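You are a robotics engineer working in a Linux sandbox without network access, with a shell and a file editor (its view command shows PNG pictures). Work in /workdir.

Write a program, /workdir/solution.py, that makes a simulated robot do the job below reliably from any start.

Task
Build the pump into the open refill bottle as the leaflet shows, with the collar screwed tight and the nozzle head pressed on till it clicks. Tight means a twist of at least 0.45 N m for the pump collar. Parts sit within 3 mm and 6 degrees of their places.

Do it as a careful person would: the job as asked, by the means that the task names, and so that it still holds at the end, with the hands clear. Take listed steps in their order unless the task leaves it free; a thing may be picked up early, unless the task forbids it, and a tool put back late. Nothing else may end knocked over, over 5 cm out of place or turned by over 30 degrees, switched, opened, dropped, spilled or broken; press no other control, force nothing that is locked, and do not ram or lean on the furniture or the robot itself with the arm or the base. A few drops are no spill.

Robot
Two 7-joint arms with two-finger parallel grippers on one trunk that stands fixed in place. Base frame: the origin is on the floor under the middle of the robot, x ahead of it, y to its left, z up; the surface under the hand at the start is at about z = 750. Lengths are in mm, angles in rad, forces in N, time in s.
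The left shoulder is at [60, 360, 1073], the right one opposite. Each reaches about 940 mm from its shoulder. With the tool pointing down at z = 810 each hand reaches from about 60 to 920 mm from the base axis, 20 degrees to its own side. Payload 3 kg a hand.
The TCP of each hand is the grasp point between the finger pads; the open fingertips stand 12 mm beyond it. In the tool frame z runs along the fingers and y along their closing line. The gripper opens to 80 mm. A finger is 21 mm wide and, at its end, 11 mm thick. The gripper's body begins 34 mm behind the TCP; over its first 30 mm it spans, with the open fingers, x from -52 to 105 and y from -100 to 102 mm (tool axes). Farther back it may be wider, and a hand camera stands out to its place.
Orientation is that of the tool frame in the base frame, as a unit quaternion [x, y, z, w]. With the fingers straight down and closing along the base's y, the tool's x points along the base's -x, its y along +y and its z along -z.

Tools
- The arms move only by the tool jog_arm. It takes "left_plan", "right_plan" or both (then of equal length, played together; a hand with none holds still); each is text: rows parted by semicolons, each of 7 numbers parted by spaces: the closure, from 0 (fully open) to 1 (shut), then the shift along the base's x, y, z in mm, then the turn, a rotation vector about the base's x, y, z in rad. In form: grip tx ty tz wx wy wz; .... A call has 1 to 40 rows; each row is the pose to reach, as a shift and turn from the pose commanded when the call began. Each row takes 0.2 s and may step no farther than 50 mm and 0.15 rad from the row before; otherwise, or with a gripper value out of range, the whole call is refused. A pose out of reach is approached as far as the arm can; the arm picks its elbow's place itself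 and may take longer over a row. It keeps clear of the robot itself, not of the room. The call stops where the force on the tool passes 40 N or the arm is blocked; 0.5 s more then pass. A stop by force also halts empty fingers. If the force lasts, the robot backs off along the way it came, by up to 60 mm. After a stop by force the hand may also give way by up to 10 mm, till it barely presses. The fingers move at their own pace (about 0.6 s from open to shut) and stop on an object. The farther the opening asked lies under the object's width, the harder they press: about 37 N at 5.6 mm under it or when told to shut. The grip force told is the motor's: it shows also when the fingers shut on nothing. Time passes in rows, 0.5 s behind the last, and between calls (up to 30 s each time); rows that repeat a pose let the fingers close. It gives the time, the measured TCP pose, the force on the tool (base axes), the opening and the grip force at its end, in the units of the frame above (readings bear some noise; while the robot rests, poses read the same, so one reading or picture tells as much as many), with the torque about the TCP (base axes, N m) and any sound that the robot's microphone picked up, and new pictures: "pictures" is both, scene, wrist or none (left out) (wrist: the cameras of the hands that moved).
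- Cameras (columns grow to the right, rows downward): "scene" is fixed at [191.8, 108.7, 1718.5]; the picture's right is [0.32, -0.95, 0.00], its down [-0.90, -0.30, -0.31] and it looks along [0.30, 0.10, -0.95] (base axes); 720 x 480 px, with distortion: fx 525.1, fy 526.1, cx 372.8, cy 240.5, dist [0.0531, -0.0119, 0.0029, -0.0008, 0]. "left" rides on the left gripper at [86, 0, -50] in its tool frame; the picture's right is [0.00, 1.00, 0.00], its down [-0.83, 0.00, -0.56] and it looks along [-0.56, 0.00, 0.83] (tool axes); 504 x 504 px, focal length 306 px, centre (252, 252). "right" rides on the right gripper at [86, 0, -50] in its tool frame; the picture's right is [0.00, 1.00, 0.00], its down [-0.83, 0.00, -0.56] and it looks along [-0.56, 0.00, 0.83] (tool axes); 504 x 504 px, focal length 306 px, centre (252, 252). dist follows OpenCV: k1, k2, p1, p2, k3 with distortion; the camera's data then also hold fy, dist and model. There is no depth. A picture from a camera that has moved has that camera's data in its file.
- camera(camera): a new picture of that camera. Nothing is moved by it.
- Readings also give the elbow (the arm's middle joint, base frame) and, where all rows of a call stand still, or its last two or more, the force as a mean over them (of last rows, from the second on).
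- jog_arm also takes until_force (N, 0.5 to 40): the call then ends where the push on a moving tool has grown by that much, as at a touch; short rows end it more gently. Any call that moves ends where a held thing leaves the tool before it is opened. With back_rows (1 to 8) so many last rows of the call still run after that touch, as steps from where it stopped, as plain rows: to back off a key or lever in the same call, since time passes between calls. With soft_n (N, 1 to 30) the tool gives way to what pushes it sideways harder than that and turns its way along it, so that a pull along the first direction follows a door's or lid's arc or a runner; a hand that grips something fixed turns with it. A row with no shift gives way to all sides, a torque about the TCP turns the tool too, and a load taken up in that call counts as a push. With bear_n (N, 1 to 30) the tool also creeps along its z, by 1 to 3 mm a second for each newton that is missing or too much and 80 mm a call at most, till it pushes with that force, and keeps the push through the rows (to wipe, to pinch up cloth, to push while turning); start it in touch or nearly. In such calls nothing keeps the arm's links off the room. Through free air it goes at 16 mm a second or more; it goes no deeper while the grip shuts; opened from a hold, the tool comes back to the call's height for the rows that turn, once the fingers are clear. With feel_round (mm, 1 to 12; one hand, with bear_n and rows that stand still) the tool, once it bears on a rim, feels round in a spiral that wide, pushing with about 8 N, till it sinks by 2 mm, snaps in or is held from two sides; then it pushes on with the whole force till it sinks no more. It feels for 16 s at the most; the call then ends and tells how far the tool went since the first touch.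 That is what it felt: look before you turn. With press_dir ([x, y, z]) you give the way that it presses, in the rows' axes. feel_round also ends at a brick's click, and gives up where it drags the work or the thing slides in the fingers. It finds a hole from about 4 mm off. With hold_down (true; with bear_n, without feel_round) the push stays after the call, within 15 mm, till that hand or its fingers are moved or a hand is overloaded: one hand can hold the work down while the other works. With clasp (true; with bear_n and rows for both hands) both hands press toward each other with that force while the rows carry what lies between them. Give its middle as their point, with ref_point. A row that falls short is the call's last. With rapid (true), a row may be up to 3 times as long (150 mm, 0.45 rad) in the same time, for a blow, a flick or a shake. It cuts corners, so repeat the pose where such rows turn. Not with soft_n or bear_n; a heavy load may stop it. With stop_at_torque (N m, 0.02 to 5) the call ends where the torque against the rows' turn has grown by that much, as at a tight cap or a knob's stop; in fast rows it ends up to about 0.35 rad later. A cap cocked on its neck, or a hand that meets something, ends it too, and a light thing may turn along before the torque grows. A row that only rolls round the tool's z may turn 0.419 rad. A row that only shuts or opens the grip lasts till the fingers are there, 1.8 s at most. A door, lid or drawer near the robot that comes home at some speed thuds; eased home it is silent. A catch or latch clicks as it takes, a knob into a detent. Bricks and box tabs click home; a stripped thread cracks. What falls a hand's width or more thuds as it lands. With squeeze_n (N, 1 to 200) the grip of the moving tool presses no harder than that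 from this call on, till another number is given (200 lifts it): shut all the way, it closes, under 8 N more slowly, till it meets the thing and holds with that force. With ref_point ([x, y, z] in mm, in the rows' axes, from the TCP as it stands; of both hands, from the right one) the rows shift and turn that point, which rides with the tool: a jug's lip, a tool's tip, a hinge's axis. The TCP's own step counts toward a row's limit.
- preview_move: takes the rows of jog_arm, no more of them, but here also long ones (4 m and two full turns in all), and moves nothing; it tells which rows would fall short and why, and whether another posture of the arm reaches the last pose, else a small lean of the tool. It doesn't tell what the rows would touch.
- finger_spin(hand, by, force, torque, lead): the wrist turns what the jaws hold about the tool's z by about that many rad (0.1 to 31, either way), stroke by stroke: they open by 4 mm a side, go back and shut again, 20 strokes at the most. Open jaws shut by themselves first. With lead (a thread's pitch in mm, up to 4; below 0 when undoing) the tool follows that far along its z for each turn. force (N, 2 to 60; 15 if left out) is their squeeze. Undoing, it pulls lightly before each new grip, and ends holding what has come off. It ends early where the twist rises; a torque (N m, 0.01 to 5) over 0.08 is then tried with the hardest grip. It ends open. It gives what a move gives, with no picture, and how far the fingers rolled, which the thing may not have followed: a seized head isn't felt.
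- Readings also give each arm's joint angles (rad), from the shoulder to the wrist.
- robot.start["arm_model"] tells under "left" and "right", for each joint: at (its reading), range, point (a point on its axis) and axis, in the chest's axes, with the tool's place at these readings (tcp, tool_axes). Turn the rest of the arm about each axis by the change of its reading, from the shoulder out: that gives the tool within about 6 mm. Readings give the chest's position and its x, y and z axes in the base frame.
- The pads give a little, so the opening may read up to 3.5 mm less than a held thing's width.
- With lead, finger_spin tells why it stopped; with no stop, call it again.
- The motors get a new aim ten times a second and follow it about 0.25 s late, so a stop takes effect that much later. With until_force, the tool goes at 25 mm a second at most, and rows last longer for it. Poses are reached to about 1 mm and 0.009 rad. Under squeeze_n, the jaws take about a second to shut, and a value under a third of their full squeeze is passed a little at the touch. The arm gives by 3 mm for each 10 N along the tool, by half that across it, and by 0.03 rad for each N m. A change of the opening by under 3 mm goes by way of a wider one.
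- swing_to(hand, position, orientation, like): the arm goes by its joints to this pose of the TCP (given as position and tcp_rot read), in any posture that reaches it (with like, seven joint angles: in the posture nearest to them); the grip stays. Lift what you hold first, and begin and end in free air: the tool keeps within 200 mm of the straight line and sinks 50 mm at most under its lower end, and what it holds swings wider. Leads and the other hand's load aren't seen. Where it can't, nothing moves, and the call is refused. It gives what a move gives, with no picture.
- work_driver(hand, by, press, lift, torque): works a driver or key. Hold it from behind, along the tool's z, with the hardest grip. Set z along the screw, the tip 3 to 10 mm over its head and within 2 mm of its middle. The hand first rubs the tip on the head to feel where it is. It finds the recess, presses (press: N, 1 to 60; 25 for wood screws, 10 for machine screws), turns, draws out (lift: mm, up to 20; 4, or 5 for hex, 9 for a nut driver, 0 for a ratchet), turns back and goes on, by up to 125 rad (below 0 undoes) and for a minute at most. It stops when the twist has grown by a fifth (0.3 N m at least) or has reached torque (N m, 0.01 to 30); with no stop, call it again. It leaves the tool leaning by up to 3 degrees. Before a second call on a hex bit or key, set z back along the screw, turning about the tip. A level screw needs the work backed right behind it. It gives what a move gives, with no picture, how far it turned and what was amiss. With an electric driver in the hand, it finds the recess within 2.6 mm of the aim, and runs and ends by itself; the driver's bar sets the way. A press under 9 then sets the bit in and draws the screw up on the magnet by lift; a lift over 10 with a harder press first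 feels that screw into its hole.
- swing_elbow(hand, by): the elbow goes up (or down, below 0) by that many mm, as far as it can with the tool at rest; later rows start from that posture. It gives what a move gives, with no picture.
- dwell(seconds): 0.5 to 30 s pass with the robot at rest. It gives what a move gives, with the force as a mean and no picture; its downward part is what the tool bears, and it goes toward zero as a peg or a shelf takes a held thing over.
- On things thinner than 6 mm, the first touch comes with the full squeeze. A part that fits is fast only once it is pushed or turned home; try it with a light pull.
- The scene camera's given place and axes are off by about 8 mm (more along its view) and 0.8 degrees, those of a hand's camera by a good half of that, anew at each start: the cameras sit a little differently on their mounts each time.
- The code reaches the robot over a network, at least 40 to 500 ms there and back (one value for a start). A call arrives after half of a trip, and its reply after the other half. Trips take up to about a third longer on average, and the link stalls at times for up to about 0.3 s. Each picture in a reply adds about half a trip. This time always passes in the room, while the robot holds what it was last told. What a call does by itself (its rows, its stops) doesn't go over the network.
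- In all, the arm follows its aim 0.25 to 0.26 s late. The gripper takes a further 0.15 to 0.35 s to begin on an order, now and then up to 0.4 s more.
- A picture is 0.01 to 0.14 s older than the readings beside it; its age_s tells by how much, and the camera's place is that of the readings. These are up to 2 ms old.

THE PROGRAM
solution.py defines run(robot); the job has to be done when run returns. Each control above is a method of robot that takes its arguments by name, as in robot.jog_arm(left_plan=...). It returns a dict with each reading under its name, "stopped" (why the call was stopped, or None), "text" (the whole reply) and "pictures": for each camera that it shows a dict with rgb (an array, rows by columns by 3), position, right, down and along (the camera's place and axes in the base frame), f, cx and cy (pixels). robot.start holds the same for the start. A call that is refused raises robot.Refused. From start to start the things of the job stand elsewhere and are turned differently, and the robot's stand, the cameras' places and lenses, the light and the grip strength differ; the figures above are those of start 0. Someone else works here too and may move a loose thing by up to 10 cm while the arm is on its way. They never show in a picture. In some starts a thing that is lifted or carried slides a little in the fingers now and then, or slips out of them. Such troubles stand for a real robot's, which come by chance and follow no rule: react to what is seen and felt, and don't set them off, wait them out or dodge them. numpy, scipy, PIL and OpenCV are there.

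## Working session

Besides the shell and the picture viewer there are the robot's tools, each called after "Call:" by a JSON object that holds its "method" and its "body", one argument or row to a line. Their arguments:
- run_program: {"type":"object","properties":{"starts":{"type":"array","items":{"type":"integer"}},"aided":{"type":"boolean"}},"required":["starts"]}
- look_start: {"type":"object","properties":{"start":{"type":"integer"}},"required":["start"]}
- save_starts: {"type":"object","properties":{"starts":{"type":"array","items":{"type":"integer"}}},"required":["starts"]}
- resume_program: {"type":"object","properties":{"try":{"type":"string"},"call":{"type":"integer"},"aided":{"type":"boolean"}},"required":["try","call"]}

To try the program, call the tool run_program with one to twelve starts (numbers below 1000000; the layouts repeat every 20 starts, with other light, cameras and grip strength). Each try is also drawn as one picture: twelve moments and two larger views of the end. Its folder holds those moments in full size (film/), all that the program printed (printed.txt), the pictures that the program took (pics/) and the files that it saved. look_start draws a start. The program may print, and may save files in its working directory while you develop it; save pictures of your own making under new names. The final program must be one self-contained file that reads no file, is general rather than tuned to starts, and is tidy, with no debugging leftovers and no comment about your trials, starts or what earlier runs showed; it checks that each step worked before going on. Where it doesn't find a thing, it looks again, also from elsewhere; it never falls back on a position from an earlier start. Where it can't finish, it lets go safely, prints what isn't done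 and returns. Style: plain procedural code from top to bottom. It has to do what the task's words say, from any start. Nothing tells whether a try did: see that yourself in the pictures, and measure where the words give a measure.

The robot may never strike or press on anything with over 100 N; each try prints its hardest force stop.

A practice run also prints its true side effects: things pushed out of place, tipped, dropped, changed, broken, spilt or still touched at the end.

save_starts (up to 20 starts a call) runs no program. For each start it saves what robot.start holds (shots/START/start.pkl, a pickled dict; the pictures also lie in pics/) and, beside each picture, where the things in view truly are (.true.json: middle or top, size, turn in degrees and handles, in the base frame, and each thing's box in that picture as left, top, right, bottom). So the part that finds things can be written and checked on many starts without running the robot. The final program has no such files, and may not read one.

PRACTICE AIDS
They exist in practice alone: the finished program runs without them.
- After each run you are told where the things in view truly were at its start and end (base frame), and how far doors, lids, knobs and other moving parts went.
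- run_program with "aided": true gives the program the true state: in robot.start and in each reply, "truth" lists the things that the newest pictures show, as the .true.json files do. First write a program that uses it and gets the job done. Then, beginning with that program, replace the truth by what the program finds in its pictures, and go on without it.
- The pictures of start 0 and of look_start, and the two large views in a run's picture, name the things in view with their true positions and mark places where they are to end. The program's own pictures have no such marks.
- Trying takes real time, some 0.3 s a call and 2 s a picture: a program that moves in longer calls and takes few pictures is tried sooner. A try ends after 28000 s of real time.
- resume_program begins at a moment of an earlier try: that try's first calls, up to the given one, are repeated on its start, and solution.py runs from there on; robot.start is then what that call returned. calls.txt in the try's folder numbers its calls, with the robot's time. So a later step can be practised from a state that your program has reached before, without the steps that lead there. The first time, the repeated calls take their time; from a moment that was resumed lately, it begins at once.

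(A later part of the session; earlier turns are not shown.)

```bash
cd /workdir; grep -v -e "^E" -e board runs/012_start10/printed.txt | cut -c1-150 | awk '/^ +pump collar/{c=$0;next} /^ +refill/{print c,$0;next} {print}' | tr -s ' '; grep "^E" runs/012_start10/printed.txt | head -22
```

```text
2 [493.1 29. 918. ] [493.1, 28.5, 918.0] F [0.1, -0.5, 0.8] M [-0.04, -0.01, 0.04] w 44.1 0.0 
3 rel [0. 0. 0.] [493.3, 28.7, 918.0] F [0.4, -0.5, -0.3] M [0.01, 0.0, 0.0] w 27.4 36.4 
 pump collar [493.0, 29.0, 900.0] -127.0 0 [882.0, 918.0] refill bottle [494.0, 29.0, 826.0] -91.0 0 [756.0, 896.0] 
4 rel [0. 0. 0.] [492.6, 28.4, 918.0] F [0.0, -0.9, -0.2] M [-0.05, 0.15, 0.08] w 27.4 37.0 
5 rel [0. 0. 0.] [492.9, 28.6, 918.0] F [1.4, 1.0, -1.1] M [0.2, -0.25, 0.54] w 27.4 36.3 
 pump collar [493.0, 28.0, 900.0] -130.0 0 [882.0, 917.0] refill bottle [493.0, 28.0, 826.0] -93.0 0 [756.0, 896.0] 
[ 0.1 0.3 95.5]
6 rel [0. 0. 0.] [493.0, 28.8, 918.0] F [1.3, 2.4, 0.3] M [-0.08, 0.02, 0.64] w 27.4 37.2 
7 rel [0. 0. 0.] [493.0, 29.3, 917.9] F [1.2, 0.8, 0.1] M [-0.04, 0.04, 0.63] w 27.6 37.0 
 pump collar [493.0, 28.0, 900.0] -131.0 0 [882.0, 917.0] refill bottle [493.0, 28.0, 826.0] -93.0 0 [756.0, 896.0] 
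[ 0.1 0.3 90. ]
8 rel [0. 0. 0.] [493.0, 29.7, 917.8] F [0.1, 0.2, -0.3] M [0.15, 0.08, 0.73] w 27.7 36.7 
9 rel [0. 0. 0.] [493.1, 29.1, 917.8] F [-0.2, -1.0, 0.9] M [-0.03, 0.18, 0.66] w 27.8 36.7 
 pump collar [493.0, 28.0, 900.0] -132.0 0 [882.0, 917.0] refill bottle [493.0, 28.0, 826.0] -93.0 0 [756.0, 896.0] 
[ 0.1 0.1 84. ]
10 rel [0. 0. 0.] [493.1, 29.0, 917.8] F [-1.0, -0.5, -0.2] M [0.0, -0.01, 0.62] w 28.2 37.5 
11 rel [0. 0. 0.] [493.0, 28.8, 917.9] F [2.7, 0.5, 0.2] M [-0.01, -0.22, 0.65] w 28.2 37.1 
 pump collar [493.0, 28.0, 900.0] -132.0 0 [882.0, 917.0] refill bottle [493.0, 28.0, 826.0] -93.0 0 [756.0, 896.0] 
[ 0.1 0. 78.1]
12 rel [0. 0. 0.] [493.1, 29.1, 917.9] F [2.9, 2.1, 0.5] M [-0.01, -0.09, 0.57] w 28.2 37.2 
13 rel [0. 0. 0.] [493.1, 29.1, 917.9] F [0.3, -0.8, 1.0] M [0.06, 0.04, 0.55] w 28.0 36.7 
 pump collar [493.0, 28.0, 900.0] -132.0 0 [882.0, 917.0] refill bottle [493.0, 28.0, 826.0] -93.0 0 [756.0, 896.0] 
[ 0.1 0. 72.3]
14 rel [0. 0. 0.] [493.2, 29.0, 917.9] F [-0.4, -0.9, -0.5] M [-0.03, 0.01, 0.38] w 27.8 37.0 
15 rel [0. 0. 0.] [493.3, 29.4, 917.9] F [0.8, -0.8, 0.6] M [0.0, 0.05, 0.26] w 27.7 36.8 
 pump collar [493.0, 28.0, 900.0] -132.0 0 [882.0, 917.0] refill bottle [493.0, 28.0, 826.0] -93.0 0 [756.0, 896.0] 
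[ 0.1 0. 66.3]
16 rel [0. 0. 0.] [493.2, 29.2, 917.9] F [-1.0, -2.0, 0.8] M [0.07, 0.01, 0.64] w 27.4 36.7 
17 rel [0. 0. 0.] [493.4, 29.5, 917.9] F [3.3, 0.8, -0.6] M [-0.11, 0.06, 0.74] w 27.4 36.7 
 pump collar [493.0, 29.0, 900.0] -133.0 0 [882.0, 917.0] refill bottle [493.0, 28.0, 826.0] -93.0 0 [756.0, 896.0] 
[ 0. 0. 61.4]
18 rel [0. 0. 0.] [493.5, 29.8, 917.9] F [4.2, 1.2, -0.2] M [0.03, 0.08, 0.9] w 27.8 37.0 
19 rel [0. 0. 0.] [493.3, 29.5, 917.9] F [3.0, 0.9, 0.1] M [0.0, -0.03, 0.76] w 27.5 37.0 
 pump collar [493.0, 28.0, 900.0] -133.0 0 [882.0, 918.0] refill bottle [493.0, 28.0, 826.0] -93.0 0 [756.0, 896.0] 
[ 0.1 -0.1 55.7]
20 rel [0. 0. 0.] [493.4, 29.6, 917.9] F [2.6, 0.6, 1.1] M [-0.02, -0.03, 0.74] w 27.8 37.2 
21 rel [0. 0. 0.] [493.3, 29.3, 917.9] F [3.7, 0.3, 0.3] M [0.01, -0.01, 0.68] w 28.2 37.0 
 pump collar [493.0, 29.0, 900.0] -133.0 0 [882.0, 918.0] refill bottle [493.0, 28.0, 826.0] -93.0 0 [756.0, 896.0] 
[ 0.1 -0.4 49.7]
22 rel [0. 0. 0.] [492.1, 29.9, 917.9] F [0.4, -0.3, -0.5] M [0.02, 0.01, -0.01] w 55.9 0.0 
23 rel [ 0. 0. 100.] [491.6, 26.9, 1017.0] F [0.2, 1.0, -1.2] M [0.02, -0.04, 0.02] w 55.9 0.1 
 pump collar [493.0, 28.0, 900.0] -133.0 0 [882.0, 917.0] refill bottle [493.0, 28.0, 826.0] -93.0 0 [756.0, 896.0] 
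E [0.3 0.  0. ] [ 0.5  1.4 -0.3] [0. 0. 0.] [0.225, 0.176, 0.527, 2.018, -0.105, 0.972, -0.044]
E [0.6 0.  0. ] [ 0.2  1.3 -0.2] [-1. -3. -0.] [0.225, 0.176, 0.527, 2.018, -0.105, 0.972, -0.044]
E [0.9 0.  0. ] [0.8 1.6 0.7] [0. 0. 0.] [0.225, 0.176, 0.525, 2.014, -0.106, 0.976, -0.044]
E [1.2 0.  0. ] [0.5 1.7 0.7] [0. 0. 0.] [0.225, 0.176, 0.525, 2.014, -0.106, 0.976, -0.044]
E [1.5 0.  0. ] [0.2 1.7 0.7] [0. 0. 0.] [0.225, 0.176, 0.525, 2.014, -0.106, 0.976, -0.044]
E [1.8 0.  0. ] [1.  1.9 0.7] [0. 0. 0.] [0.225, 0.18, 0.525, 2.011, -0.106, 0.977, -0.044]
E [2.1 0.  0. ] [2.  1.  0.9] [0. 0. 0.] [0.225, 0.182, 0.524, 2.009, -0.108, 0.977, -0.045]
E [2.4 0.  0. ] [1.6 1.1 0.9] [0. 0. 0.] [0.225, 0.182, 0.524, 2.009, -0.108, 0.977, -0.045]
E [2.7 0.  0. ] [ 1.3  1.1 -0.1] [0. 0. 0.] [0.225, 0.182, 0.524, 2.011, -0.108, 0.976, -0.045]
E [3. 0. 0.] [ 0.6  2.2 -0.1] [0. 0. 0.] [0.227, 0.183, 0.525, 2.007, -0.11, 0.976, -0.044]
E [2.7 0.  0. ] [1.  2.1 0. ] [0. 0. 0.] [0.227, 0.183, 0.525, 2.007, -0.11, 0.976, -0.044]
E [2.4 0.  0. ] [1.2 2.1 1. ] [0. 0. 0.] [0.227, 0.182, 0.525, 2.007, -0.108, 0.977, -0.044]
E [2.1 0.  0. ] [1.5 2.1 1. ] [0. 0. 0.] [0.227, 0.183, 0.525, 2.007, -0.108, 0.977, -0.044]
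E [1.8 0.  0. ] [1.8 2.1 1. ] [0. 0. 0.] [0.227, 0.182, 0.525, 2.007, -0.108, 0.977, -0.044]
E [1.5 0.  0. ] [2.1 2.1 1. ] [0. 0. 0.] [0.227, 0.183, 0.525, 2.007, -0.108, 0.977, -0.044]
E [1.2 0.  0. ] [1.4 1.9 0.9] [-1. -3. -0.] [0.225, 0.18, 0.525, 2.011, -0.106, 0.977, -0.044]
E [0.9 0.  0. ] [1.7 1.8 0.8] [0. 0. 0.] [0.225, 0.18, 0.525, 2.011, -0.106, 0.977, -0.044]
E [0.6 0.  0. ] [2.  1.9 0.8] [0. 0. 0.] [0.225, 0.18, 0.525, 2.011, -0.106, 0.977, -0.044]
E [0.3 0.  0. ] [1.6 1.8 1.2] [-1. -3. -0.] [0.225, 0.176, 0.525, 2.014, -0.105, 0.976, -0.044]
E [-0.  0.  0.] [1.9 1.8 1.1] [0. 0. 0.] [0.225, 0.176, 0.525, 2.014, -0.105, 0.976, -0.044]
E [ 0.1 -0.1  0.3] [1.8 1.9 0.8] [0. 0. 0.] [0.225, 0.176, 0.525, 2.014, -0.105, 0.976, -0.044]
E [ 0.1 -0.3  0.5] [1.8 2.1 0.6] [0. 0. 0.] [0.225, 0.176, 0.525, 2.014, -0.105, 0.976, -0.044]
```

```bash
cd /workdir; ls; cat dev.py; cat kin.py
```

```text
__pycache__
cal0.py
cal1.py
dev.py
kin.py
lv.py
mont.py
pics
rect.py
runs
shots
solution.py
start0
tab.py
import numpy as np, pickle, os
from scipy.spatial.transform import Rotation as Rot
DOWN=Rot.from_quat([0,1,0,0])
def ori(yaw=0,pitch=0,roll=0):
    return Rot.from_euler('z',yaw,degrees=True)*Rot.from_euler('y',-pitch,degrees=True)*DOWN*Rot.from_euler('z',roll,degrees=True)
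class D:
    def __init__(s,robot):
        s.robot=robot; s.r=robot.start; s.log=[]; s.g={h:(0 if s.r[h+'_grip_width']>75 else 1) for h in ('left','right')}; s.keep(s.r,'start')
    def keep(s,r,tag=''):
        s.r=r; s.log.append((tag,dict(r)))
        if r.get('truth'): s.T={t['name']:t for t in r['truth']}
        return r
    def save(s): pickle.dump(s.log,open('log.pkl','wb'))
    def pose(s,h): return np.array(s.r[h+'_position']),Rot.from_quat(s.r[h+'_tcp_rot'])
    def rep(s,h,tag=''):
        r=s.r
        extra=[l for l in r['text'].split('\n') if not l.startswith(('left','right','chest','time_s','pictures','truth'))]
        print(len(s.log)-1,tag,r[h+'_position'],'F',r[h+'_contact_force'],'M',r[h+'_moment'],'w',r[h+'_grip_width'],r[h+'_grasp_force'],[e[:230] for e in extra] or '')
    def goto(s,h,p,R=None,g=None,pic='none',step=40,hold=1,tag='',**kw):
        p0,R0=s.pose(h)
        if R is None: R=R0
        if g is not None: s.g[h]=g
        d=np.array(p)-p0; w=(R*R0.inv()).as_rotvec()
        n=int(min(40-hold,max(1,np.ceil(np.linalg.norm(d)/step),np.ceil(np.linalg.norm(w)/0.13))))
        rows=[' '.join('%.4f'%v for v in [s.g[h],*(d*k/n),*(w*k/n)]) for k in list(range(1,n+1))+[n]*hold]
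        s.keep(s.robot.jog_arm(**{h+'_plan':';'.join(rows)},pictures=pic,**kw),tag); s.rep(h,f'{tag} {np.round(p,1)}')
        return s.r
    def rel(s,h,d=(0,0,0),w=(0,0,0),g=None,n=1,hold=1,pic='none',tag='',**kw):
        if g is not None: s.g[h]=g
        d=np.array(d,float);w=np.array(w,float)
        rows=[' '.join('%.4f'%v for v in [s.g[h],*(d*k/n),*(w*k/n)]) for k in list(range(1,n+1))+[n]*hold]
        s.keep(s.robot.jog_arm(**{h+'_plan':';'.join(rows)},pictures=pic,**kw),tag); s.rep(h,f'{tag} rel {d}')
        return s.r
    def look(s,h,target,dist,R,tag='',pic='wrist'):
        p=np.array(target)-R.apply([-0.5612,0,0.8277])*dist-R.apply([86,0,-50])
        return s.goto(h,p,R,pic=pic,hold=2,tag=tag)
    def cam(s,c,tag=''):
        r=s.robot.camera(camera=c); s.log.append((tag,dict(r)))
        if r.get('truth'): s.T={t['name']:t for t in r['truth']}
        return r
    def fine(s,h,p,R,n=3,**kw):
        for k in range(n):
            s.goto(h,p,R,**kw)
            if np.linalg.norm(s.pose(h)[0]-p)<0.35: break
    def truth(s,*names):
        for k,t in s.T.items():
            if any(w in k for w in names or ('pump','nozzle','refill')) and 'leaflet' not in k: print('     ',k,t['centre'],t['yaw'],t['tilt'],t['foot_top_z'],{a:b for a,b in t.items() if a not in('name','centre','size','yaw','tilt','foot_top_z','box')} or '')
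import numpy as np,pickle
from scipy.spatial.transform import Rotation as Rot
def axrot(a,t):
    K=np.array([[0,-a[2],a[1]],[a[2],0,-a[0]],[-a[1],a[0],0]]); return np.eye(3)+np.sin(t)*K+(1-np.cos(t))*K@K
def fk(m,q):
    R=np.eye(3);t=np.array([0,0,1073.]);P=[];A=[]
    for p,a,d in zip(np.array(m['point']),np.array(m['axis']),np.array(q)-m['at']):
        a=a/np.linalg.norm(a); P.append(R@p+t);A.append(R@a); S=axrot(a,d); t=t+R@(p-S@p); R=R@S
    return R@m['tcp']+t,R@np.array(m['tool_axes']).T,np.array(P),np.array(A)
def ik(m,q,p,R,it=30):
    q=np.array(q,float); lo,hi=np.array(m['range']).T
    for _ in range(it):
        t,T,P,A=fk(m,q); e=np.r_[(p-t)/300,Rot.from_matrix(R@T.T).as_rotvec()]
        if abs(e).max()<1e-3: break
        J=np.r_[np.cross(A,t-P).T/300,A.T]
        dq=J.T@np.linalg.solve(J@J.T+1e-3*np.eye(6),e); q=np.clip(q+dq*min(1,.4/abs(dq).max()),lo,hi)
    return q,abs(e).max()
```

```bash
cd /workdir; cat cal0.py; cat rect.py; cat lv.py; ls runs; ls shots/0 shots/0/pics; cat shots/0/pics/000_scene.true.json | head -150
```

```text
import pickle,sys,numpy as np,cv2
from scipy.spatial.transform import Rotation as Rot
from scipy.optimize import least_squares
from scipy.ndimage import map_coordinates
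np.set_printoptions(precision=3,suppress=True,linewidth=200)
RC0=np.array([[0,1,0],[-0.8277,0,-0.5612],[-0.5612,0,0.8277]]).T
NOSIDE=True
def campose(r,h,mode):
    p=r['pictures'][h]
    if mode=='cam':
        u,_,vt=np.linalg.svd(np.c_[p['right'],p['down'],p['along']]); return np.array(p['position']),u@vt
    R=Rot.from_quat(r[h+'_tcp_rot']); return np.array(r[h+'_position'])+R.apply([86,0,-50]),R.as_matrix()@RC0
def proj(P,C,R,x,f):
    q=((P-C)@R-x[:3])@Rot.from_rotvec(x[3:6]).as_matrix()
    u=q[:,:2]/q[:,2:]; u=u*(1+x[7]*(u**2).sum(1))[:,None]
    return u*f*(1+x[6])+251.5+x[8:10]
def outline():
    P=[];N=[]
    for s in (-1,1):
        for t in np.arange(-180,181,12): P.append([s*125,t]);N.append([s,0])
        for t in np.arange(-108,109,12): P.append([t,s*200]);N.append([0,s])
    return np.array(P,float),np.array(N,float)
def world(P,b):
    c,s=np.cos(b[2]),np.sin(b[2]); return np.c_[b[0]+c*P[:,0]-s*P[:,1],b[1]+s*P[:,0]+c*P[:,1],np.full(len(P),756.+b[3])]
def calib(views,b0,free,verbose=True):
    P,N=outline(); x=np.zeros(10); b=np.array([*b0,0,0.])
    for rng in (12,6,3,2.5):
        obs=[]
        for img,C,R,f in views:
            u=proj(world(P,b),C,R,x,f); T=np.c_[-N[:,1],N[:,0]]
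            t=proj(world(P+T,b),C,R,x,f)-u; t/=np.linalg.norm(t,axis=1)[:,None]
            n=np.c_[-t[:,1],t[:,0]]; n*=np.sign(((proj(world(P+N,b),C,R,x,f)-u)*n).sum(1))[:,None]
            s=np.arange(-rng-3,rng+3.01,.25); a=np.arange(-3,3.1)
            q=u[:,None,None]+s[None,:,None,None]*n[:,None,None]+a[None,None,:,None]*t[:,None,None]
            pr=np.stack([map_coordinates(img[...,c].astype(float),[q[...,1],q[...,0]],order=1).mean(2) for c in range(3)],-1)
            ok=(u>15).all(1)&(u<489).all(1)&~((u[:,1]>325)&(abs(u[:,0]-252)>100))
            side=((C-world(P,b))[:,:2]*N).sum(1)>-10
            out=pr[:,-6:].mean(1); k=(out[:,0]+out[:,1])/2/np.maximum(out[:,2],1)
            y=pr.mean(2)
            g=np.zeros_like(y); g[:,4:-4]=y[:,:-8]-y[:,8:]
            g[:,:12]=0;g[:,-12:]=0
            i=g.argmax(1); ar=np.arange(len(u))
            w=np.maximum(g-0.5*g[ar,i][:,None],0)*(abs(np.arange(len(s))-i[:,None])<9)
            off=(w*s).sum(1)/np.maximum(w.sum(1),1e-6)
            ok&=(g[ar,i]>6)&(g[ar,i]<80)
            if rng<4 and NOSIDE: ok&=~side
            obs.append((P[ok],u[ok]+off[ok,None]*n[ok],n[ok],C,R,f))
        def unpack(z):
            a=np.zeros(15); a[free]=z; return a[:10],a[10:14]+[*b0,0,0],a[14]
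        def res(z,split=False):
            x,b,bias=unpack(z)
            r=[((proj(world(p,b),C,R,x,f)-m)*n).sum(1)+bias for p,m,n,C,R,f in obs]
            return r if split else np.concatenate(r)
        z0=np.r_[x,b-[*b0,0,0],0][free]
        S=least_squares(res,z0,loss='cauchy',f_scale=0.3 if rng<4 else 1,x_scale='jac'); x,b,bias=unpack(S.x)
    r=res(S.x,True)
    if verbose: print('x',x[:3],np.degrees(x[3:6]),x[6:],'b',b,'bias %.2f'%bias,'mad %.3f'%np.median(abs(np.concatenate(r))),np.array([np.median(abs(a)) for a in r]))
    calib.obs=obs
    return x,b
if __name__=='__main__':
    L=pickle.load(open(sys.argv[1],'rb'))
    for h in ('right','left'):
      for mode in ('cam','tcp'):
        V=[(r['pictures'][h]['rgb'],*campose(r,h,mode),r['pictures'][h]['f']) for t,r in L if t=='cal' and h in r['pictures']]
        print(h,mode)
        for free in ([0,1,2,3,4,5,10,11,12,14],[0,1,2,3,4,5,6,7,10,11,12,13,14],list(range(15))):
            calib(V,(483,29),free)
from cal0 import *
XC={'right':np.r_[-2.2,0.8,-4.2,np.radians([.31,-.36,.25]),0,0,0,0],'left':np.r_[5.4,1.1,8.3,np.radians([.46,0,-.3]),0,0,0,0]}
def rect(r,h,O,U,V,ur,vr,sc=8,X=XC):
    C,R=campose(r,h,'cam'); p=r['pictures'][h]
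    u,v=np.meshgrid(np.arange(ur[0]*sc,ur[1]*sc)/sc,np.arange(vr[1]*sc,vr[0]*sc,-1)/sc)
    P=np.array(O)+u.reshape(-1,1)*np.array(U)+v.reshape(-1,1)*np.array(V)
    q=proj(P,C,R,X[h],p['f']).astype(np.float32).reshape(*u.shape,2)
    im=cv2.remap(((p['rgb']/255.)**.65*255).astype(np.uint8),q[...,0],q[...,1],cv2.INTER_CUBIC)
    for a in range(-(-ur[0]//5)*5,ur[1],5):
        x=(a-ur[0])*sc; im[::4,x]=(255,0,0)
        if a%10==0: cv2.putText(im,str(a),(x+1,10),0,.4,(255,255,0))
    for a in range(-(-vr[0]//5)*5,vr[1],5):
        y=min((vr[1]-a)*sc,im.shape[0]-1); im[y,::4]=(255,0,0)
        if a%10==0: cv2.putText(im,str(a),(0,y-1),0,.4,(255,255,0))
    return im
def side(r,h,O,ur,vr,sc=8,X=XC):
    C,R=campose(r,h,'cam'); d=np.array(O)-C; d[2]=0; d/=np.linalg.norm(d)
    return rect(r,h,O,[d[1],-d[0],0],[0,0,1],ur,vr,sc,X)
def tile(ims,cols,out='pics/m.png'):
    H=max(i.shape[0] for i in ims);W=max(i.shape[1] for i in ims)
    o=np.zeros((H*(-(-len(ims)//cols)),W*cols,3),np.uint8)
    for k,i in enumerate(ims): o[k//cols*H:k//cols*H+i.shape[0],k%cols*W:k%cols*W+i.shape[1]]=i
    cv2.imwrite(out,o[...,::-1])
import pickle,sys,numpy as np,cv2
from rect import tile
L=pickle.load(open(sys.argv[1]+'/log.pkl','rb')); ims=[]
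for a in sys.argv[3:]:
    i,c=a.split(':'); c={'l':'left','r':'right','s':'scene'}[c]; m=L[int(i)][1]['pictures'][c]['rgb']
    m=m[::-1,::-1] if c!='scene' else m[:,108:612]
    m=np.ascontiguousarray(m); cv2.putText(m,a,(3,14),0,.5,(255,0,0)); ims.append(m)
tile(ims,int(sys.argv[2]))
002_start2
003_start13
004_start10
005_start10
006_start10
007_start10
008_start10
009_start10
010_start10
011_start10
012_start10
shots/0:
pics
start.pkl

shots/0/pics:
000_left.json
000_left.png
000_left.true.json
000_right.json
000_right.png
000_right.true.json
000_scene.json
000_scene.png
000_scene.true.json
{"time_s": 0.0, "things": [{"name": "pump barrel", "centre": [490.0, 254.0, 782.0], "size": [35.0, 35.0, 150.0], "yaw": -90.0, "tilt": 90, "foot_top_z": [764.0, 800.0], "box": [333, 192, 366, 267]}, {"name": "pump spring", "centre": [502.0, 324.0, 776.0], "size": [15.0, 14.0, 40.0], "yaw": -167.0, "tilt": 0, "foot_top_z": [756.0, 796.0], "box": [315, 205, 325, 220]}, {"name": "pump piston", "centre": [425.0, 205.0, 782.0], "size": [17.0, 17.0, 52.0], "yaw": -93.0, "tilt": 0, "foot_top_z": [756.0, 808.0], "box": [361, 262, 370, 276]}, {"name": "pump collar", "centre": [448.0, -39.0, 774.0], "size": [42.0, 42.0, 36.0], "yaw": -171.0, "tilt": 0, "foot_top_z": [756.0, 791.0], "box": [483, 287, 508, 312]}, {"name": "nozzle head", "centre": [374.0, 156.0, 767.0], "size": [58.0, 30.0, 22.0], "yaw": 67.0, "tilt": 0, "foot_top_z": [756.0, 778.0], "box": [370, 292, 396, 316]}, {"name": "refill bottle", "centre": [493.0, 129.0, 826.0], "size": [96.0, 52.0, 140.0], "yaw": -90.0, "tilt": 0, "foot_top_z": [756.0, 896.0], "box": [390, 216, 448, 267]}, {"name": "pump board", "centre": [483.0, 129.0, 766.0], "size": [400.0, 250.0, 31.0], "yaw": -90.0, "tilt": 0, "foot_top_z": [750.0, 781.0], "box":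 [294, 170, 530, 352]}, {"name": "lens box", "centre": [408.0, 635.0, 759.0], "size": [88.0, 52.0, 18.0], "yaw": -86.0, "tilt": 0, "foot_top_z": [750.0, 768.0]}]}
```

View /workdir/start0/pics/000_scene.png

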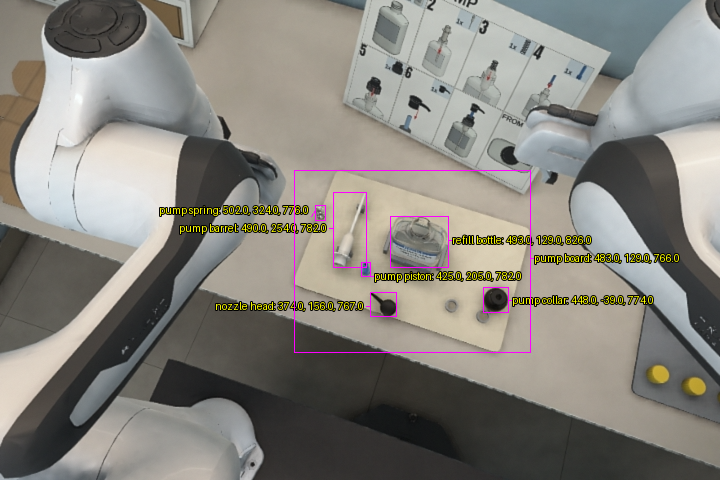

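View /workdir/shots/0/pics/000_right.png

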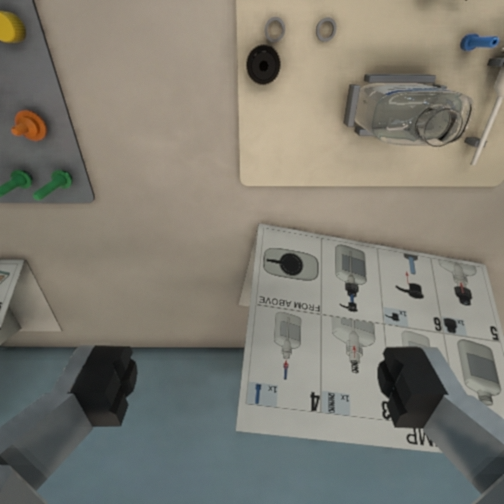

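```bash
cd /workdir; cat tab.py; python tab.py; python -c "
import pickle
r=pickle.load(open('shots/0/start.pkl','rb'))
print(r.keys()); print(r['arm_model']); print({k:(v if k!='rgb' else v.shape) for k,v in r['pictures']['scene'].items()}); print({k:(v if k!='rgb' else v.shape) for k,v in r['pictures']['left'].items()})
for s in range(20):
    r=pickle.load(open(f'shots/{s}/start.pkl','rb')); print(s,r['left_position'],r['right_position'],r['chest position'],r['pictures']['scene']['position'],r['pictures']['left']['f'],r['pictures']['right']['f'])
"
```

```text
import json,pickle,numpy as np
from PIL import Image
for s in range(7,20):
    t=json.load(open(f'shots/{s}/pics/000_scene.true.json'))['things']
    d=pickle.load(open(f'shots/{s}/start.pkl','rb'))
    print(s,d['left_position'],d['right_position'],d['pictures']['scene']['position'])
    for x in t:
        if 'size' not in x: print('   ??',x); continue
        if not any(k in x['name'] for k in ('pump','nozzle','refill')): continue
        print('    ',x['name'],x['centre'],x['size'] if 'leaf' in x['name'] else '',x['yaw'],x['tilt'],x['foot_top_z'],'' if 'box' in x else 'NOBOX', {k:v for k,v in x.items() if k not in ('name','centre','size','yaw','tilt','foot_top_z','box')} or '')
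for g in range(0,20,6):
    ims=[Image.fromarray(pickle.load(open(f'shots/{s}/start.pkl','rb'))['pictures']['scene']['rgb']) for s in range(g,min(g+6,20))]
    W=Image.new('RGB',(1440,1440))
    for i,m in enumerate(ims): W.paste(m,((i%2)*720,(i//2)*480))
    W.save(f'pics/scenes{g}.png')
7 [514.2, 441.1, 1056.2] [407.5, -50.2, 1077.4] [ 190.6  192.1 1756.3]
     pump barrel [490.0, 204.0, 782.0]  -90.0 90 [764.0, 800.0]  
     pump spring [393.0, 101.0, 776.0]  -176.0 0 [756.0, 796.0]  
     pump piston [510.0, 251.0, 782.0]  -60.0 0 [756.0, 808.0]  
     pump collar [419.0, 344.0, 768.0]  -116.0 0 [750.0, 785.0]  
     nozzle head [456.0, -92.0, 767.0]  85.0 0 [756.0, 778.0]  
     refill bottle [493.0, 79.0, 826.0]  -90.0 0 [756.0, 896.0]  
     pump board [483.0, 79.0, 766.0]  -90.0 0 [750.0, 781.0]  
   ?? {'name': 'brown mailer right inner wall', 'centre': [446.0, 704.0, 751.0], 'handles': [[446.0, 683.0, 751.0]], 'moves': 'turns', 'axis': [-1.0, 0.0, 0.0], 'pivot': [446.0, 732.0, 751.0], 'now': -0.0, 'shut_open': [90.0, 0.0]}
8 [572.7, 199.6, 1047.7] [561.0, -244.7, 1097.5] [ 114.6  147.4 2131.4]
     pump barrel [590.0, 154.0, 782.0]  -90.0 90 [764.0, 800.0]  
     pump spring [604.0, -150.0, 776.0]  -36.0 0 [756.0, 796.0]  
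     pump piston [467.0, -38.0, 782.0]  8.0 0 [756.0, 808.0]  
     pump collar [626.0, -228.0, 768.0]  51.0 0 [750.0, 785.0]  
     nozzle head [725.0, -77.0, 761.0]  -113.0 0 [750.0, 772.0]  
     refill bottle [593.0, 29.0, 826.0]  -90.0 0 [756.0, 896.0]  
     pump board [583.0, 29.0, 766.0]  -90.0 0 [750.0, 781.0]  
     pump leaflet [910.0, 163.0, 883.0] [420.0, 193.0, 265.0] -98.0 0 [750.0, 1015.0]  
9 [641.0, 163.3, 1047.7] [573.8, -306.2, 1129.5] [  97.4 -171.3 1733.3]
     pump barrel [490.0, 104.0, 782.0]  -90.0 90 [764.0, 800.0]  
     pump spring [409.0, 203.0, 770.0]  89.0 0 [750.0, 790.0]  
     pump piston [543.0, -259.0, 776.0]  109.0 0 [750.0, 802.0]  
     pump collar [351.0, -215.0, 771.0]  17.0 10 [749.0, 793.0]  
     nozzle head [458.0, -120.0, 767.0]  51.0 0 [756.0, 778.0]  
     pump leaflet [782.0, 47.0, 883.0] [420.0, 193.0, 265.0] -85.0 0 [750.0, 1015.0]  
     refill bottle [493.0, -21.0, 826.0]  -90.0 0 [756.0, 896.0]  
     pump board [483.0, -21.0, 766.0]  -90.0 0 [750.0, 781.0]  
10 [553.3, 147.3, 1067.9] [435.7, -305.3, 1134.8] [ 123.   -81.3 1730.1]
     pump barrel [490.0, 154.0, 782.0]  -90.0 90 [764.0, 800.0]  
     pump spring [375.0, -73.0, 776.0]  -115.0 0 [756.0, 796.0]  
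     pump piston [601.0, -231.0, 776.0]  2.0 0 [750.0, 802.0]  
     pump collar [463.0, -125.0, 774.0]  150.0 0 [756.0, 791.0]  
     nozzle head [628.0, -111.0, 761.0]  131.0 0 [750.0, 772.0]  
     refill bottle [493.0, 29.0, 826.0]  -90.0 0 [756.0, 896.0]  
     pump board [483.0, 29.0, 766.0]  -90.0 0 [750.0, 781.0]  
     pump leaflet [837.0, -57.0, 883.0] [420.0, 193.0, 265.0] -93.0 0 [750.0, 1015.0]  
11 [514.1, 284.2, 1072.9] [619.6, -173.7, 1047.4] [ 475.4  105.5 1778.8]
     pump barrel [640.0, 254.0, 782.0]  -90.0 90 [764.0, 800.0]  
     pump spring [584.0, 321.0, 776.0]  -45.0 0 [756.0, 796.0]  
     pump piston [701.0, -127.0, 776.0]  140.0 0 [750.0, 802.0]  
     pump collar [719.0, 115.0, 774.0]  -96.0 0 [756.0, 791.0]  
     nozzle head [637.0, 4.0, 767.0]  148.0 0 [756.0, 778.0]  
     refill bottle [643.0, 129.0, 826.0]  -90.0 0 [756.0, 896.0]  
     pump board [633.0, 129.0, 766.0]  -90.0 0 [750.0, 781.0]  
12 [574.3, 331.5, 1083.0] [533.5, -152.4, 1134.9] [ 163.3  -10.7 1754.8]
     pump barrel [490.0, 204.0, 782.0]  -90.0 90 [764.0, 800.0]  
     pump spring [547.0, 121.0, 776.0]  -122.0 0 [756.0, 796.0]  
     pump piston [448.0, -174.0, 776.0]  52.0 0 [750.0, 802.0]  
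     pump collar [606.0, 27.0, 774.0]  153.0 0 [756.0, 791.0]  
     nozzle head [499.0, -111.0, 767.0]  179.0 0 [756.0, 778.0]  
     pump leaflet [793.0, 182.0, 883.0] [420.0, 193.0, 265.0] -103.0 0 [750.0, 1015.0]  
     refill bottle [493.0, 79.0, 826.0]  -90.0 0 [756.0, 896.0]  
     pump board [483.0, 79.0, 766.0]  -90.0 0 [750.0, 781.0]  
13 [576.9, 181.6, 1092.1] [544.9, -215.8, 1139.9] [ 223.7  -84.4 1731.3]
     pump barrel [540.0, 154.0, 782.0]  -90.0 90 [764.0, 800.0]  
     pump spring [498.0, -80.0, 776.0]  126.0 0 [756.0, 796.0]  
     pump piston [607.0, 6.0, 782.0]  34.0 0 [756.0, 808.0]  
     pump collar [626.0, -77.0, 774.0]  -171.0 0 [756.0, 791.0]  
     nozzle head [431.0, -132.0, 767.0]  -122.0 0 [756.0, 778.0]  
     refill bottle [543.0, 29.0, 826.0]  -90.0 0 [756.0, 896.0]  
     pump board [533.0, 29.0, 766.0]  -90.0 0 [750.0, 781.0]  
     pump leaflet [897.0, 44.0, 883.0] [420.0, 193.0, 265.0] -93.0 0 [750.0, 1015.0]  
14 [598.0, 171.2, 1072.7] [485.8, -231.0, 1138.4] [  94.6 -543.9 1460.6]
     pump barrel [490.0, 154.0, 782.0]  -90.0 90 [764.0, 800.0]  
     pump spring [549.0, -33.0, 776.0]  -8.0 0 [756.0, 796.0]  
     pump piston [462.0, -201.0, 776.0]  165.0 0 [750.0, 802.0]  
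     pump collar [597.0, 30.0, 774.0]  -175.0 0 [756.0, 791.0]  
     nozzle head [604.0, -102.0, 767.0]  -42.0 0 [756.0, 778.0]  
     refill bottle [493.0, 29.0, 826.0]  -90.0 0 [756.0, 896.0]  
     pump leaflet [830.0, 63.0, 883.0] [420.0, 193.0, 265.0] -89.0 0 [750.0, 1015.0]  
     pump board [483.0, 29.0, 766.0]  -90.0 0 [750.0, 781.0]  
15 [611.6, 224.5, 1056.0] [549.1, -152.4, 1104.2] [ 303.7   -5.1 1691.4]
     pump barrel [590.0, 204.0, 782.0]  -90.0 90 [764.0, 800.0]  
     pump spring [579.0, -199.0, 770.0]  138.0 0 [750.0, 790.0] NOBOX 
     pump piston [554.0, -73.0, 782.0]  30.0 0 [756.0, 808.0]  
     pump collar [659.0, 111.0, 774.0]  164.0 0 [756.0, 791.0]  
     nozzle head [440.0, -36.0, 762.0]  -122.0 18 [743.0, 782.0]  
     refill bottle [593.0, 79.0, 826.0]  -90.0 0 [756.0, 896.0]  
     pump board [583.0, 79.0, 766.0]  -90.0 0 [750.0, 781.0]  
     pump leaflet [851.0, 9.0, 883.0] [420.0, 193.0, 265.0] -94.0 0 [750.0, 1015.0]  
16 [529.0, 135.9, 1133.2] [459.5, -351.4, 1125.7] [ 206.2  593.8 1510.8]
     pump barrel [490.0, 54.0, 782.0]  -90.0 90 [764.0, 800.0]  
     pump spring [495.0, -259.0, 776.0]  159.0 0 [756.0, 796.0]  
     pump piston [588.0, -31.0, 782.0]  104.0 0 [756.0, 808.0]  
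     pump collar [344.0, -29.0, 771.0]  25.0 11 [749.0, 794.0]  
     nozzle head [565.0, -279.0, 767.0]  -74.0 0 [756.0, 778.0]  
     refill bottle [493.0, -71.0, 826.0]  -90.0 0 [756.0, 896.0]  
     pump board [483.0, -71.0, 766.0]  -90.0 0 [750.0, 781.0]  
     pump leaflet [837.0, 47.0, 883.0] [420.0, 193.0, 265.0] -89.0 0 [750.0, 1015.0]  
17 [478.9, 197.0, 1098.7] [434.9, -290.6, 1083.1] [ 101.8  -11.2 2054.6]
     pump barrel [590.0, 104.0, 782.0]  -90.0 90 [764.0, 800.0]  
     pump spring [491.0, 94.0, 776.0]  178.0 0 [756.0, 796.0]  
     pump piston [648.0, -98.0, 782.0]  -149.0 0 [756.0, 808.0]  
     pump collar [504.0, -209.0, 774.0]  112.0 0 [756.0, 791.0]  
     nozzle head [663.0, -215.0, 767.0]  150.0 0 [756.0, 779.0]  
     refill bottle [593.0, -21.0, 826.0]  -90.0 0 [756.0, 896.0]  
     pump board [583.0, -21.0, 766.0]  -90.0 0 [750.0, 781.0]  
18 [548.2, 298.8, 1078.4] [406.2, -59.7, 1090.9] [ 180.7   86.2 1815.1]
     pump barrel [490.0, 154.0, 782.0]  -90.0 90 [764.0, 800.0]  
     pump spring [564.0, 31.0, 776.0]  -143.0 0 [756.0, 796.0]  
     pump piston [363.0, 114.0, 782.0]  -51.0 0 [756.0, 808.0]  
     pump collar [365.0, 175.0, 774.0]  40.0 0 [756.0, 791.0]  
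     nozzle head [328.0, -17.0, 761.0]  94.0 0 [750.0, 772.0]  
     refill bottle [493.0, 29.0, 826.0]  -90.0 0 [756.0, 896.0]  
     pump board [483.0, 29.0, 766.0]  -90.0 0 [750.0, 781.0]  
19 [516.6, 196.2, 1047.1] [595.4, -226.5, 1113.7] [ 289.1   -8.7 1789.3]
     pump barrel [440.0, 154.0, 782.0]  -90.0 90 [764.0, 800.0]  
     pump spring [534.0, 80.0, 776.0]  52.0 0 [756.0, 796.0]  
     pump piston [581.0, -63.0, 776.0]  96.0 0 [750.0, 802.0]  
     pump collar [347.0, 49.0, 774.0]  -160.0 0 [756.0, 791.0]  
     nozzle head [559.0, -143.0, 767.0]  69.0 0 [756.0, 778.0]  
     refill bottle [443.0, 29.0, 826.0]  -90.0 0 [756.0, 896.0]  
     pump board [433.0, 29.0, 766.0]  -90.0 0 [750.0, 781.0]  
     pump leaflet [817.0, 2.0, 883.0] [420.0, 193.0, 265.0] -91.0 0 [750.0, 1015.0]  
dict_keys(['stopped', 'text', 'time_s', 'left_position', 'left_tcp_rot', 'left_contact_force', 'left_moment', 'left_grip_width', 'left_grasp_force', 'left_joint angles', 'left_elbow', 'right_position', 'right_tcp_rot', 'right_contact_force', 'right_moment', 'right_grip_width', 'right_grasp_force', 'right_joint angles', 'right_elbow', 'chest position', 'chest axes', 'pictures', 'arm_model'])
{'left': {'at': [-0.03735, -0.75241, -0.03595, 2.61381, -0.02566, 1.2802, -0.05603], 'range': [[-2.86234, 2.86234], [-1.72788, 1.72788], [-2.86234, 2.86234], [0.10472, 3.03687], [-2.86234, 2.86234], [-0.57596, 3.12414], [-3.64774, 2.07694]], 'point': [[60.0, 360.0, 0.0], [60.0, 360.0, 0.0], [-155.8, 351.9, 230.7], [-95.8, 357.2, 287.0], [295.0, 381.3, 256.0], [295.0, 381.3, 256.0], [382.9, 386.2, 149.0]], 'axis': [[0.0, 0.0, -1.0], [-0.0373, 0.9993, 0.0], [0.683, 0.0255, -0.73], [-0.0635, 0.9977, -0.0246], [-0.9565, -0.0538, 0.2866], [-0.0561, 0.9984, 0.0001], [0.0001, -0.0001, 1.0]], 'slides': [False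, False, False, False, False, False, False], 'tcp': [382.8, 386.2, 49.0], 'tool_axes': [[-1.0, -0.0001, 0.0001], [-0.0001, 1.0, 0.0001], [-0.0001, 0.0001, -1.0]]}, 'right': {'at': [0.48887, -0.04294, 0.1117, 1.90991, 0.00489, 1.27426, 0.59917], 'range': [[-2.86234, 2.86234], [-1.72788, 1.72788], [-2.86234, 2.86234], [0.10472, 3.03687], [-2.86234, 2.86234], [-0.57596, 3.12414], [-3.64774, 2.07694]], 'point': [[60.0, -360.0, 0.0], [60.0, -360.0, 0.0], [48.0, -366.4, 315.7], [116.0, -319.8, 319.2], [439.0, -98.8, 285.9], [439.0, -98.8, 285.9], [511.7, -49.2, 179.0]], 'axis': [[0.0, 0.0, 1.0], [-0.4696, 0.8829, 0.0], [-0.0379, -0.0202, 0.9991], [-0.565, 0.825, -0.0048], [0.7899, 0.5393, -0.2921], [-0.5639, 0.8259, 0.0], [0.0001, 0.0, -1.0]], 'slides': [False, False, False, False, False, False, False], 'tcp': [511.7, -49.2, 79.0], 'tool_axes': [[-1.0, 0.0, -0.0001], [0.0, 1.0, 0.0], [0.0001, 0.0, -1.0]]}}
{'position': array([ 191.8,  108.7, 1718.5]), 'right': array([ 0.3162, -0.9487,  0.    ]), 'down': array([-0.9007, -0.3002, -0.3141]), 'along': array([ 0.298 ,  0.0993, -0.9494]), 'f': 525.1, 'cx': 372.8, 'cy': 240.5, 'fy': 526.1, 'dist': array([ 0.0531, -0.0119,  0.0029, -0.0008,  0.    ]), 'model': 'radial', 'age_s': 0.071, 'rgb': (480, 720, 3)}
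{'position': array([ 296.2,  385.9, 1172.5]), 'right': array([-3.0e-04,  1.0e+00, -1.2e-03]), 'down': array([8.277e-01, 8.000e-04, 5.612e-01]), 'along': array([ 0.5612, -0.0009, -0.8277]), 'f': 305.5, 'cx': 252.0, 'cy': 252.0, 'age_s': 0.032, 'rgb': (504, 504, 3)}
0 [382.8, 386.1, 1122.0] [511.5, -49.2, 1152.0] [-0.1, 0.1, 1073.0] [ 191.8  108.7 1718.5] 305.5 305.5
1 [556.7, 285.6, 1131.9] [558.4, -179.3, 1097.5] [-0.1, -0.1, 1072.9] [ 341.4   51.8 1827.8] 305.5 305.5
2 [577.7, 118.3, 1063.2] [562.3, -243.0, 1099.3] [0.1, -0.1, 1073.1] [ 288.9  770.4 1294. ] 305.5 305.5
3 [586.9, 307.1, 1083.8] [497.7, -168.0, 1090.5] [0.0, -0.0, 1072.9] [ 435.2   73.4 1796. ] 305.5 305.5
4 [445.6, 341.1, 1110.8] [592.3, -139.2, 1116.3] [0.1, 0.2, 1073.0] [ 162.5  -81.7 2024.7] 305.5 305.5
5 [585.6, 276.5, 1052.6] [566.4, -249.9, 1101.7] [0.0, 0.0, 1073.1] [ 231.4  693.4 1387.6] 305.5 305.5
6 [581.7, 243.8, 1068.3] [525.8, -306.8, 1077.7] [0.0, -0.1, 1073.0] [ -16.8  787.2 1678.3] 305.5 305.5
7 [514.2, 441.1, 1056.2] [407.5, -50.2, 1077.4] [-0.1, -0.1, 1073.0] [ 190.6  192.1 1756.3] 305.5 305.5
8 [572.7, 199.6, 1047.7] [561.0, -244.7, 1097.5] [-0.0, -0.0, 1072.9] [ 114.6  147.4 2131.4] 305.5 305.5
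9 [641.0, 163.3, 1047.7] [573.8, -306.2, 1129.5] [0.1, -0.1, 1072.9] [  97.4 -171.3 1733.3] 305.5 305.5
10 [553.3, 147.3, 1067.9] [435.7, -305.3, 1134.8] [-0.2, -0.3, 1073.2] [ 123.   -81.3 1730.1] 305.5 305.5
11 [514.1, 284.2, 1072.9] [619.6, -173.7, 1047.4] [-0.2, -0.0, 1073.0] [ 475.4  105.5 1778.8] 305.5 305.5
12 [574.3, 331.5, 1083.0] [533.5, -152.4, 1134.9] [0.0, 0.0, 1072.8] [ 163.3  -10.7 1754.8] 305.5 305.5
13 [576.9, 181.6, 1092.1] [544.9, -215.8, 1139.9] [-0.1, -0.0, 1073.0] [ 223.7  -84.4 1731.3] 305.5 305.5
14 [598.0, 171.2, 1072.7] [485.8, -231.0, 1138.4] [0.1, -0.0, 1073.0] [  94.6 -543.9 1460.6] 305.5 305.5
15 [611.6, 224.5, 1056.0] [549.1, -152.4, 1104.2] [0.1, 0.1, 1073.0] [ 303.7   -5.1 1691.4] 305.5 305.5
16 [529.0, 135.9, 1133.2] [459.5, -351.4, 1125.7] [0.0, 0.2, 1072.8] [ 206.2  593.8 1510.8] 305.5 305.5
17 [478.9, 197.0, 1098.7] [434.9, -290.6, 1083.1] [-0.1, 0.1, 1073.0] [ 101.8  -11.2 2054.6] 305.5 305.5
18 [548.2, 298.8, 1078.4] [406.2, -59.7, 1090.9] [-0.1, 0.0, 1073.0] [ 180.7   86.2 1815.1] 305.5 305.5
19 [516.6, 196.2, 1047.1] [595.4, -226.5, 1113.7] [-0.1, 0.1, 1072.9] [ 289.1   -8.7 1789.3] 305.5 305.5
```

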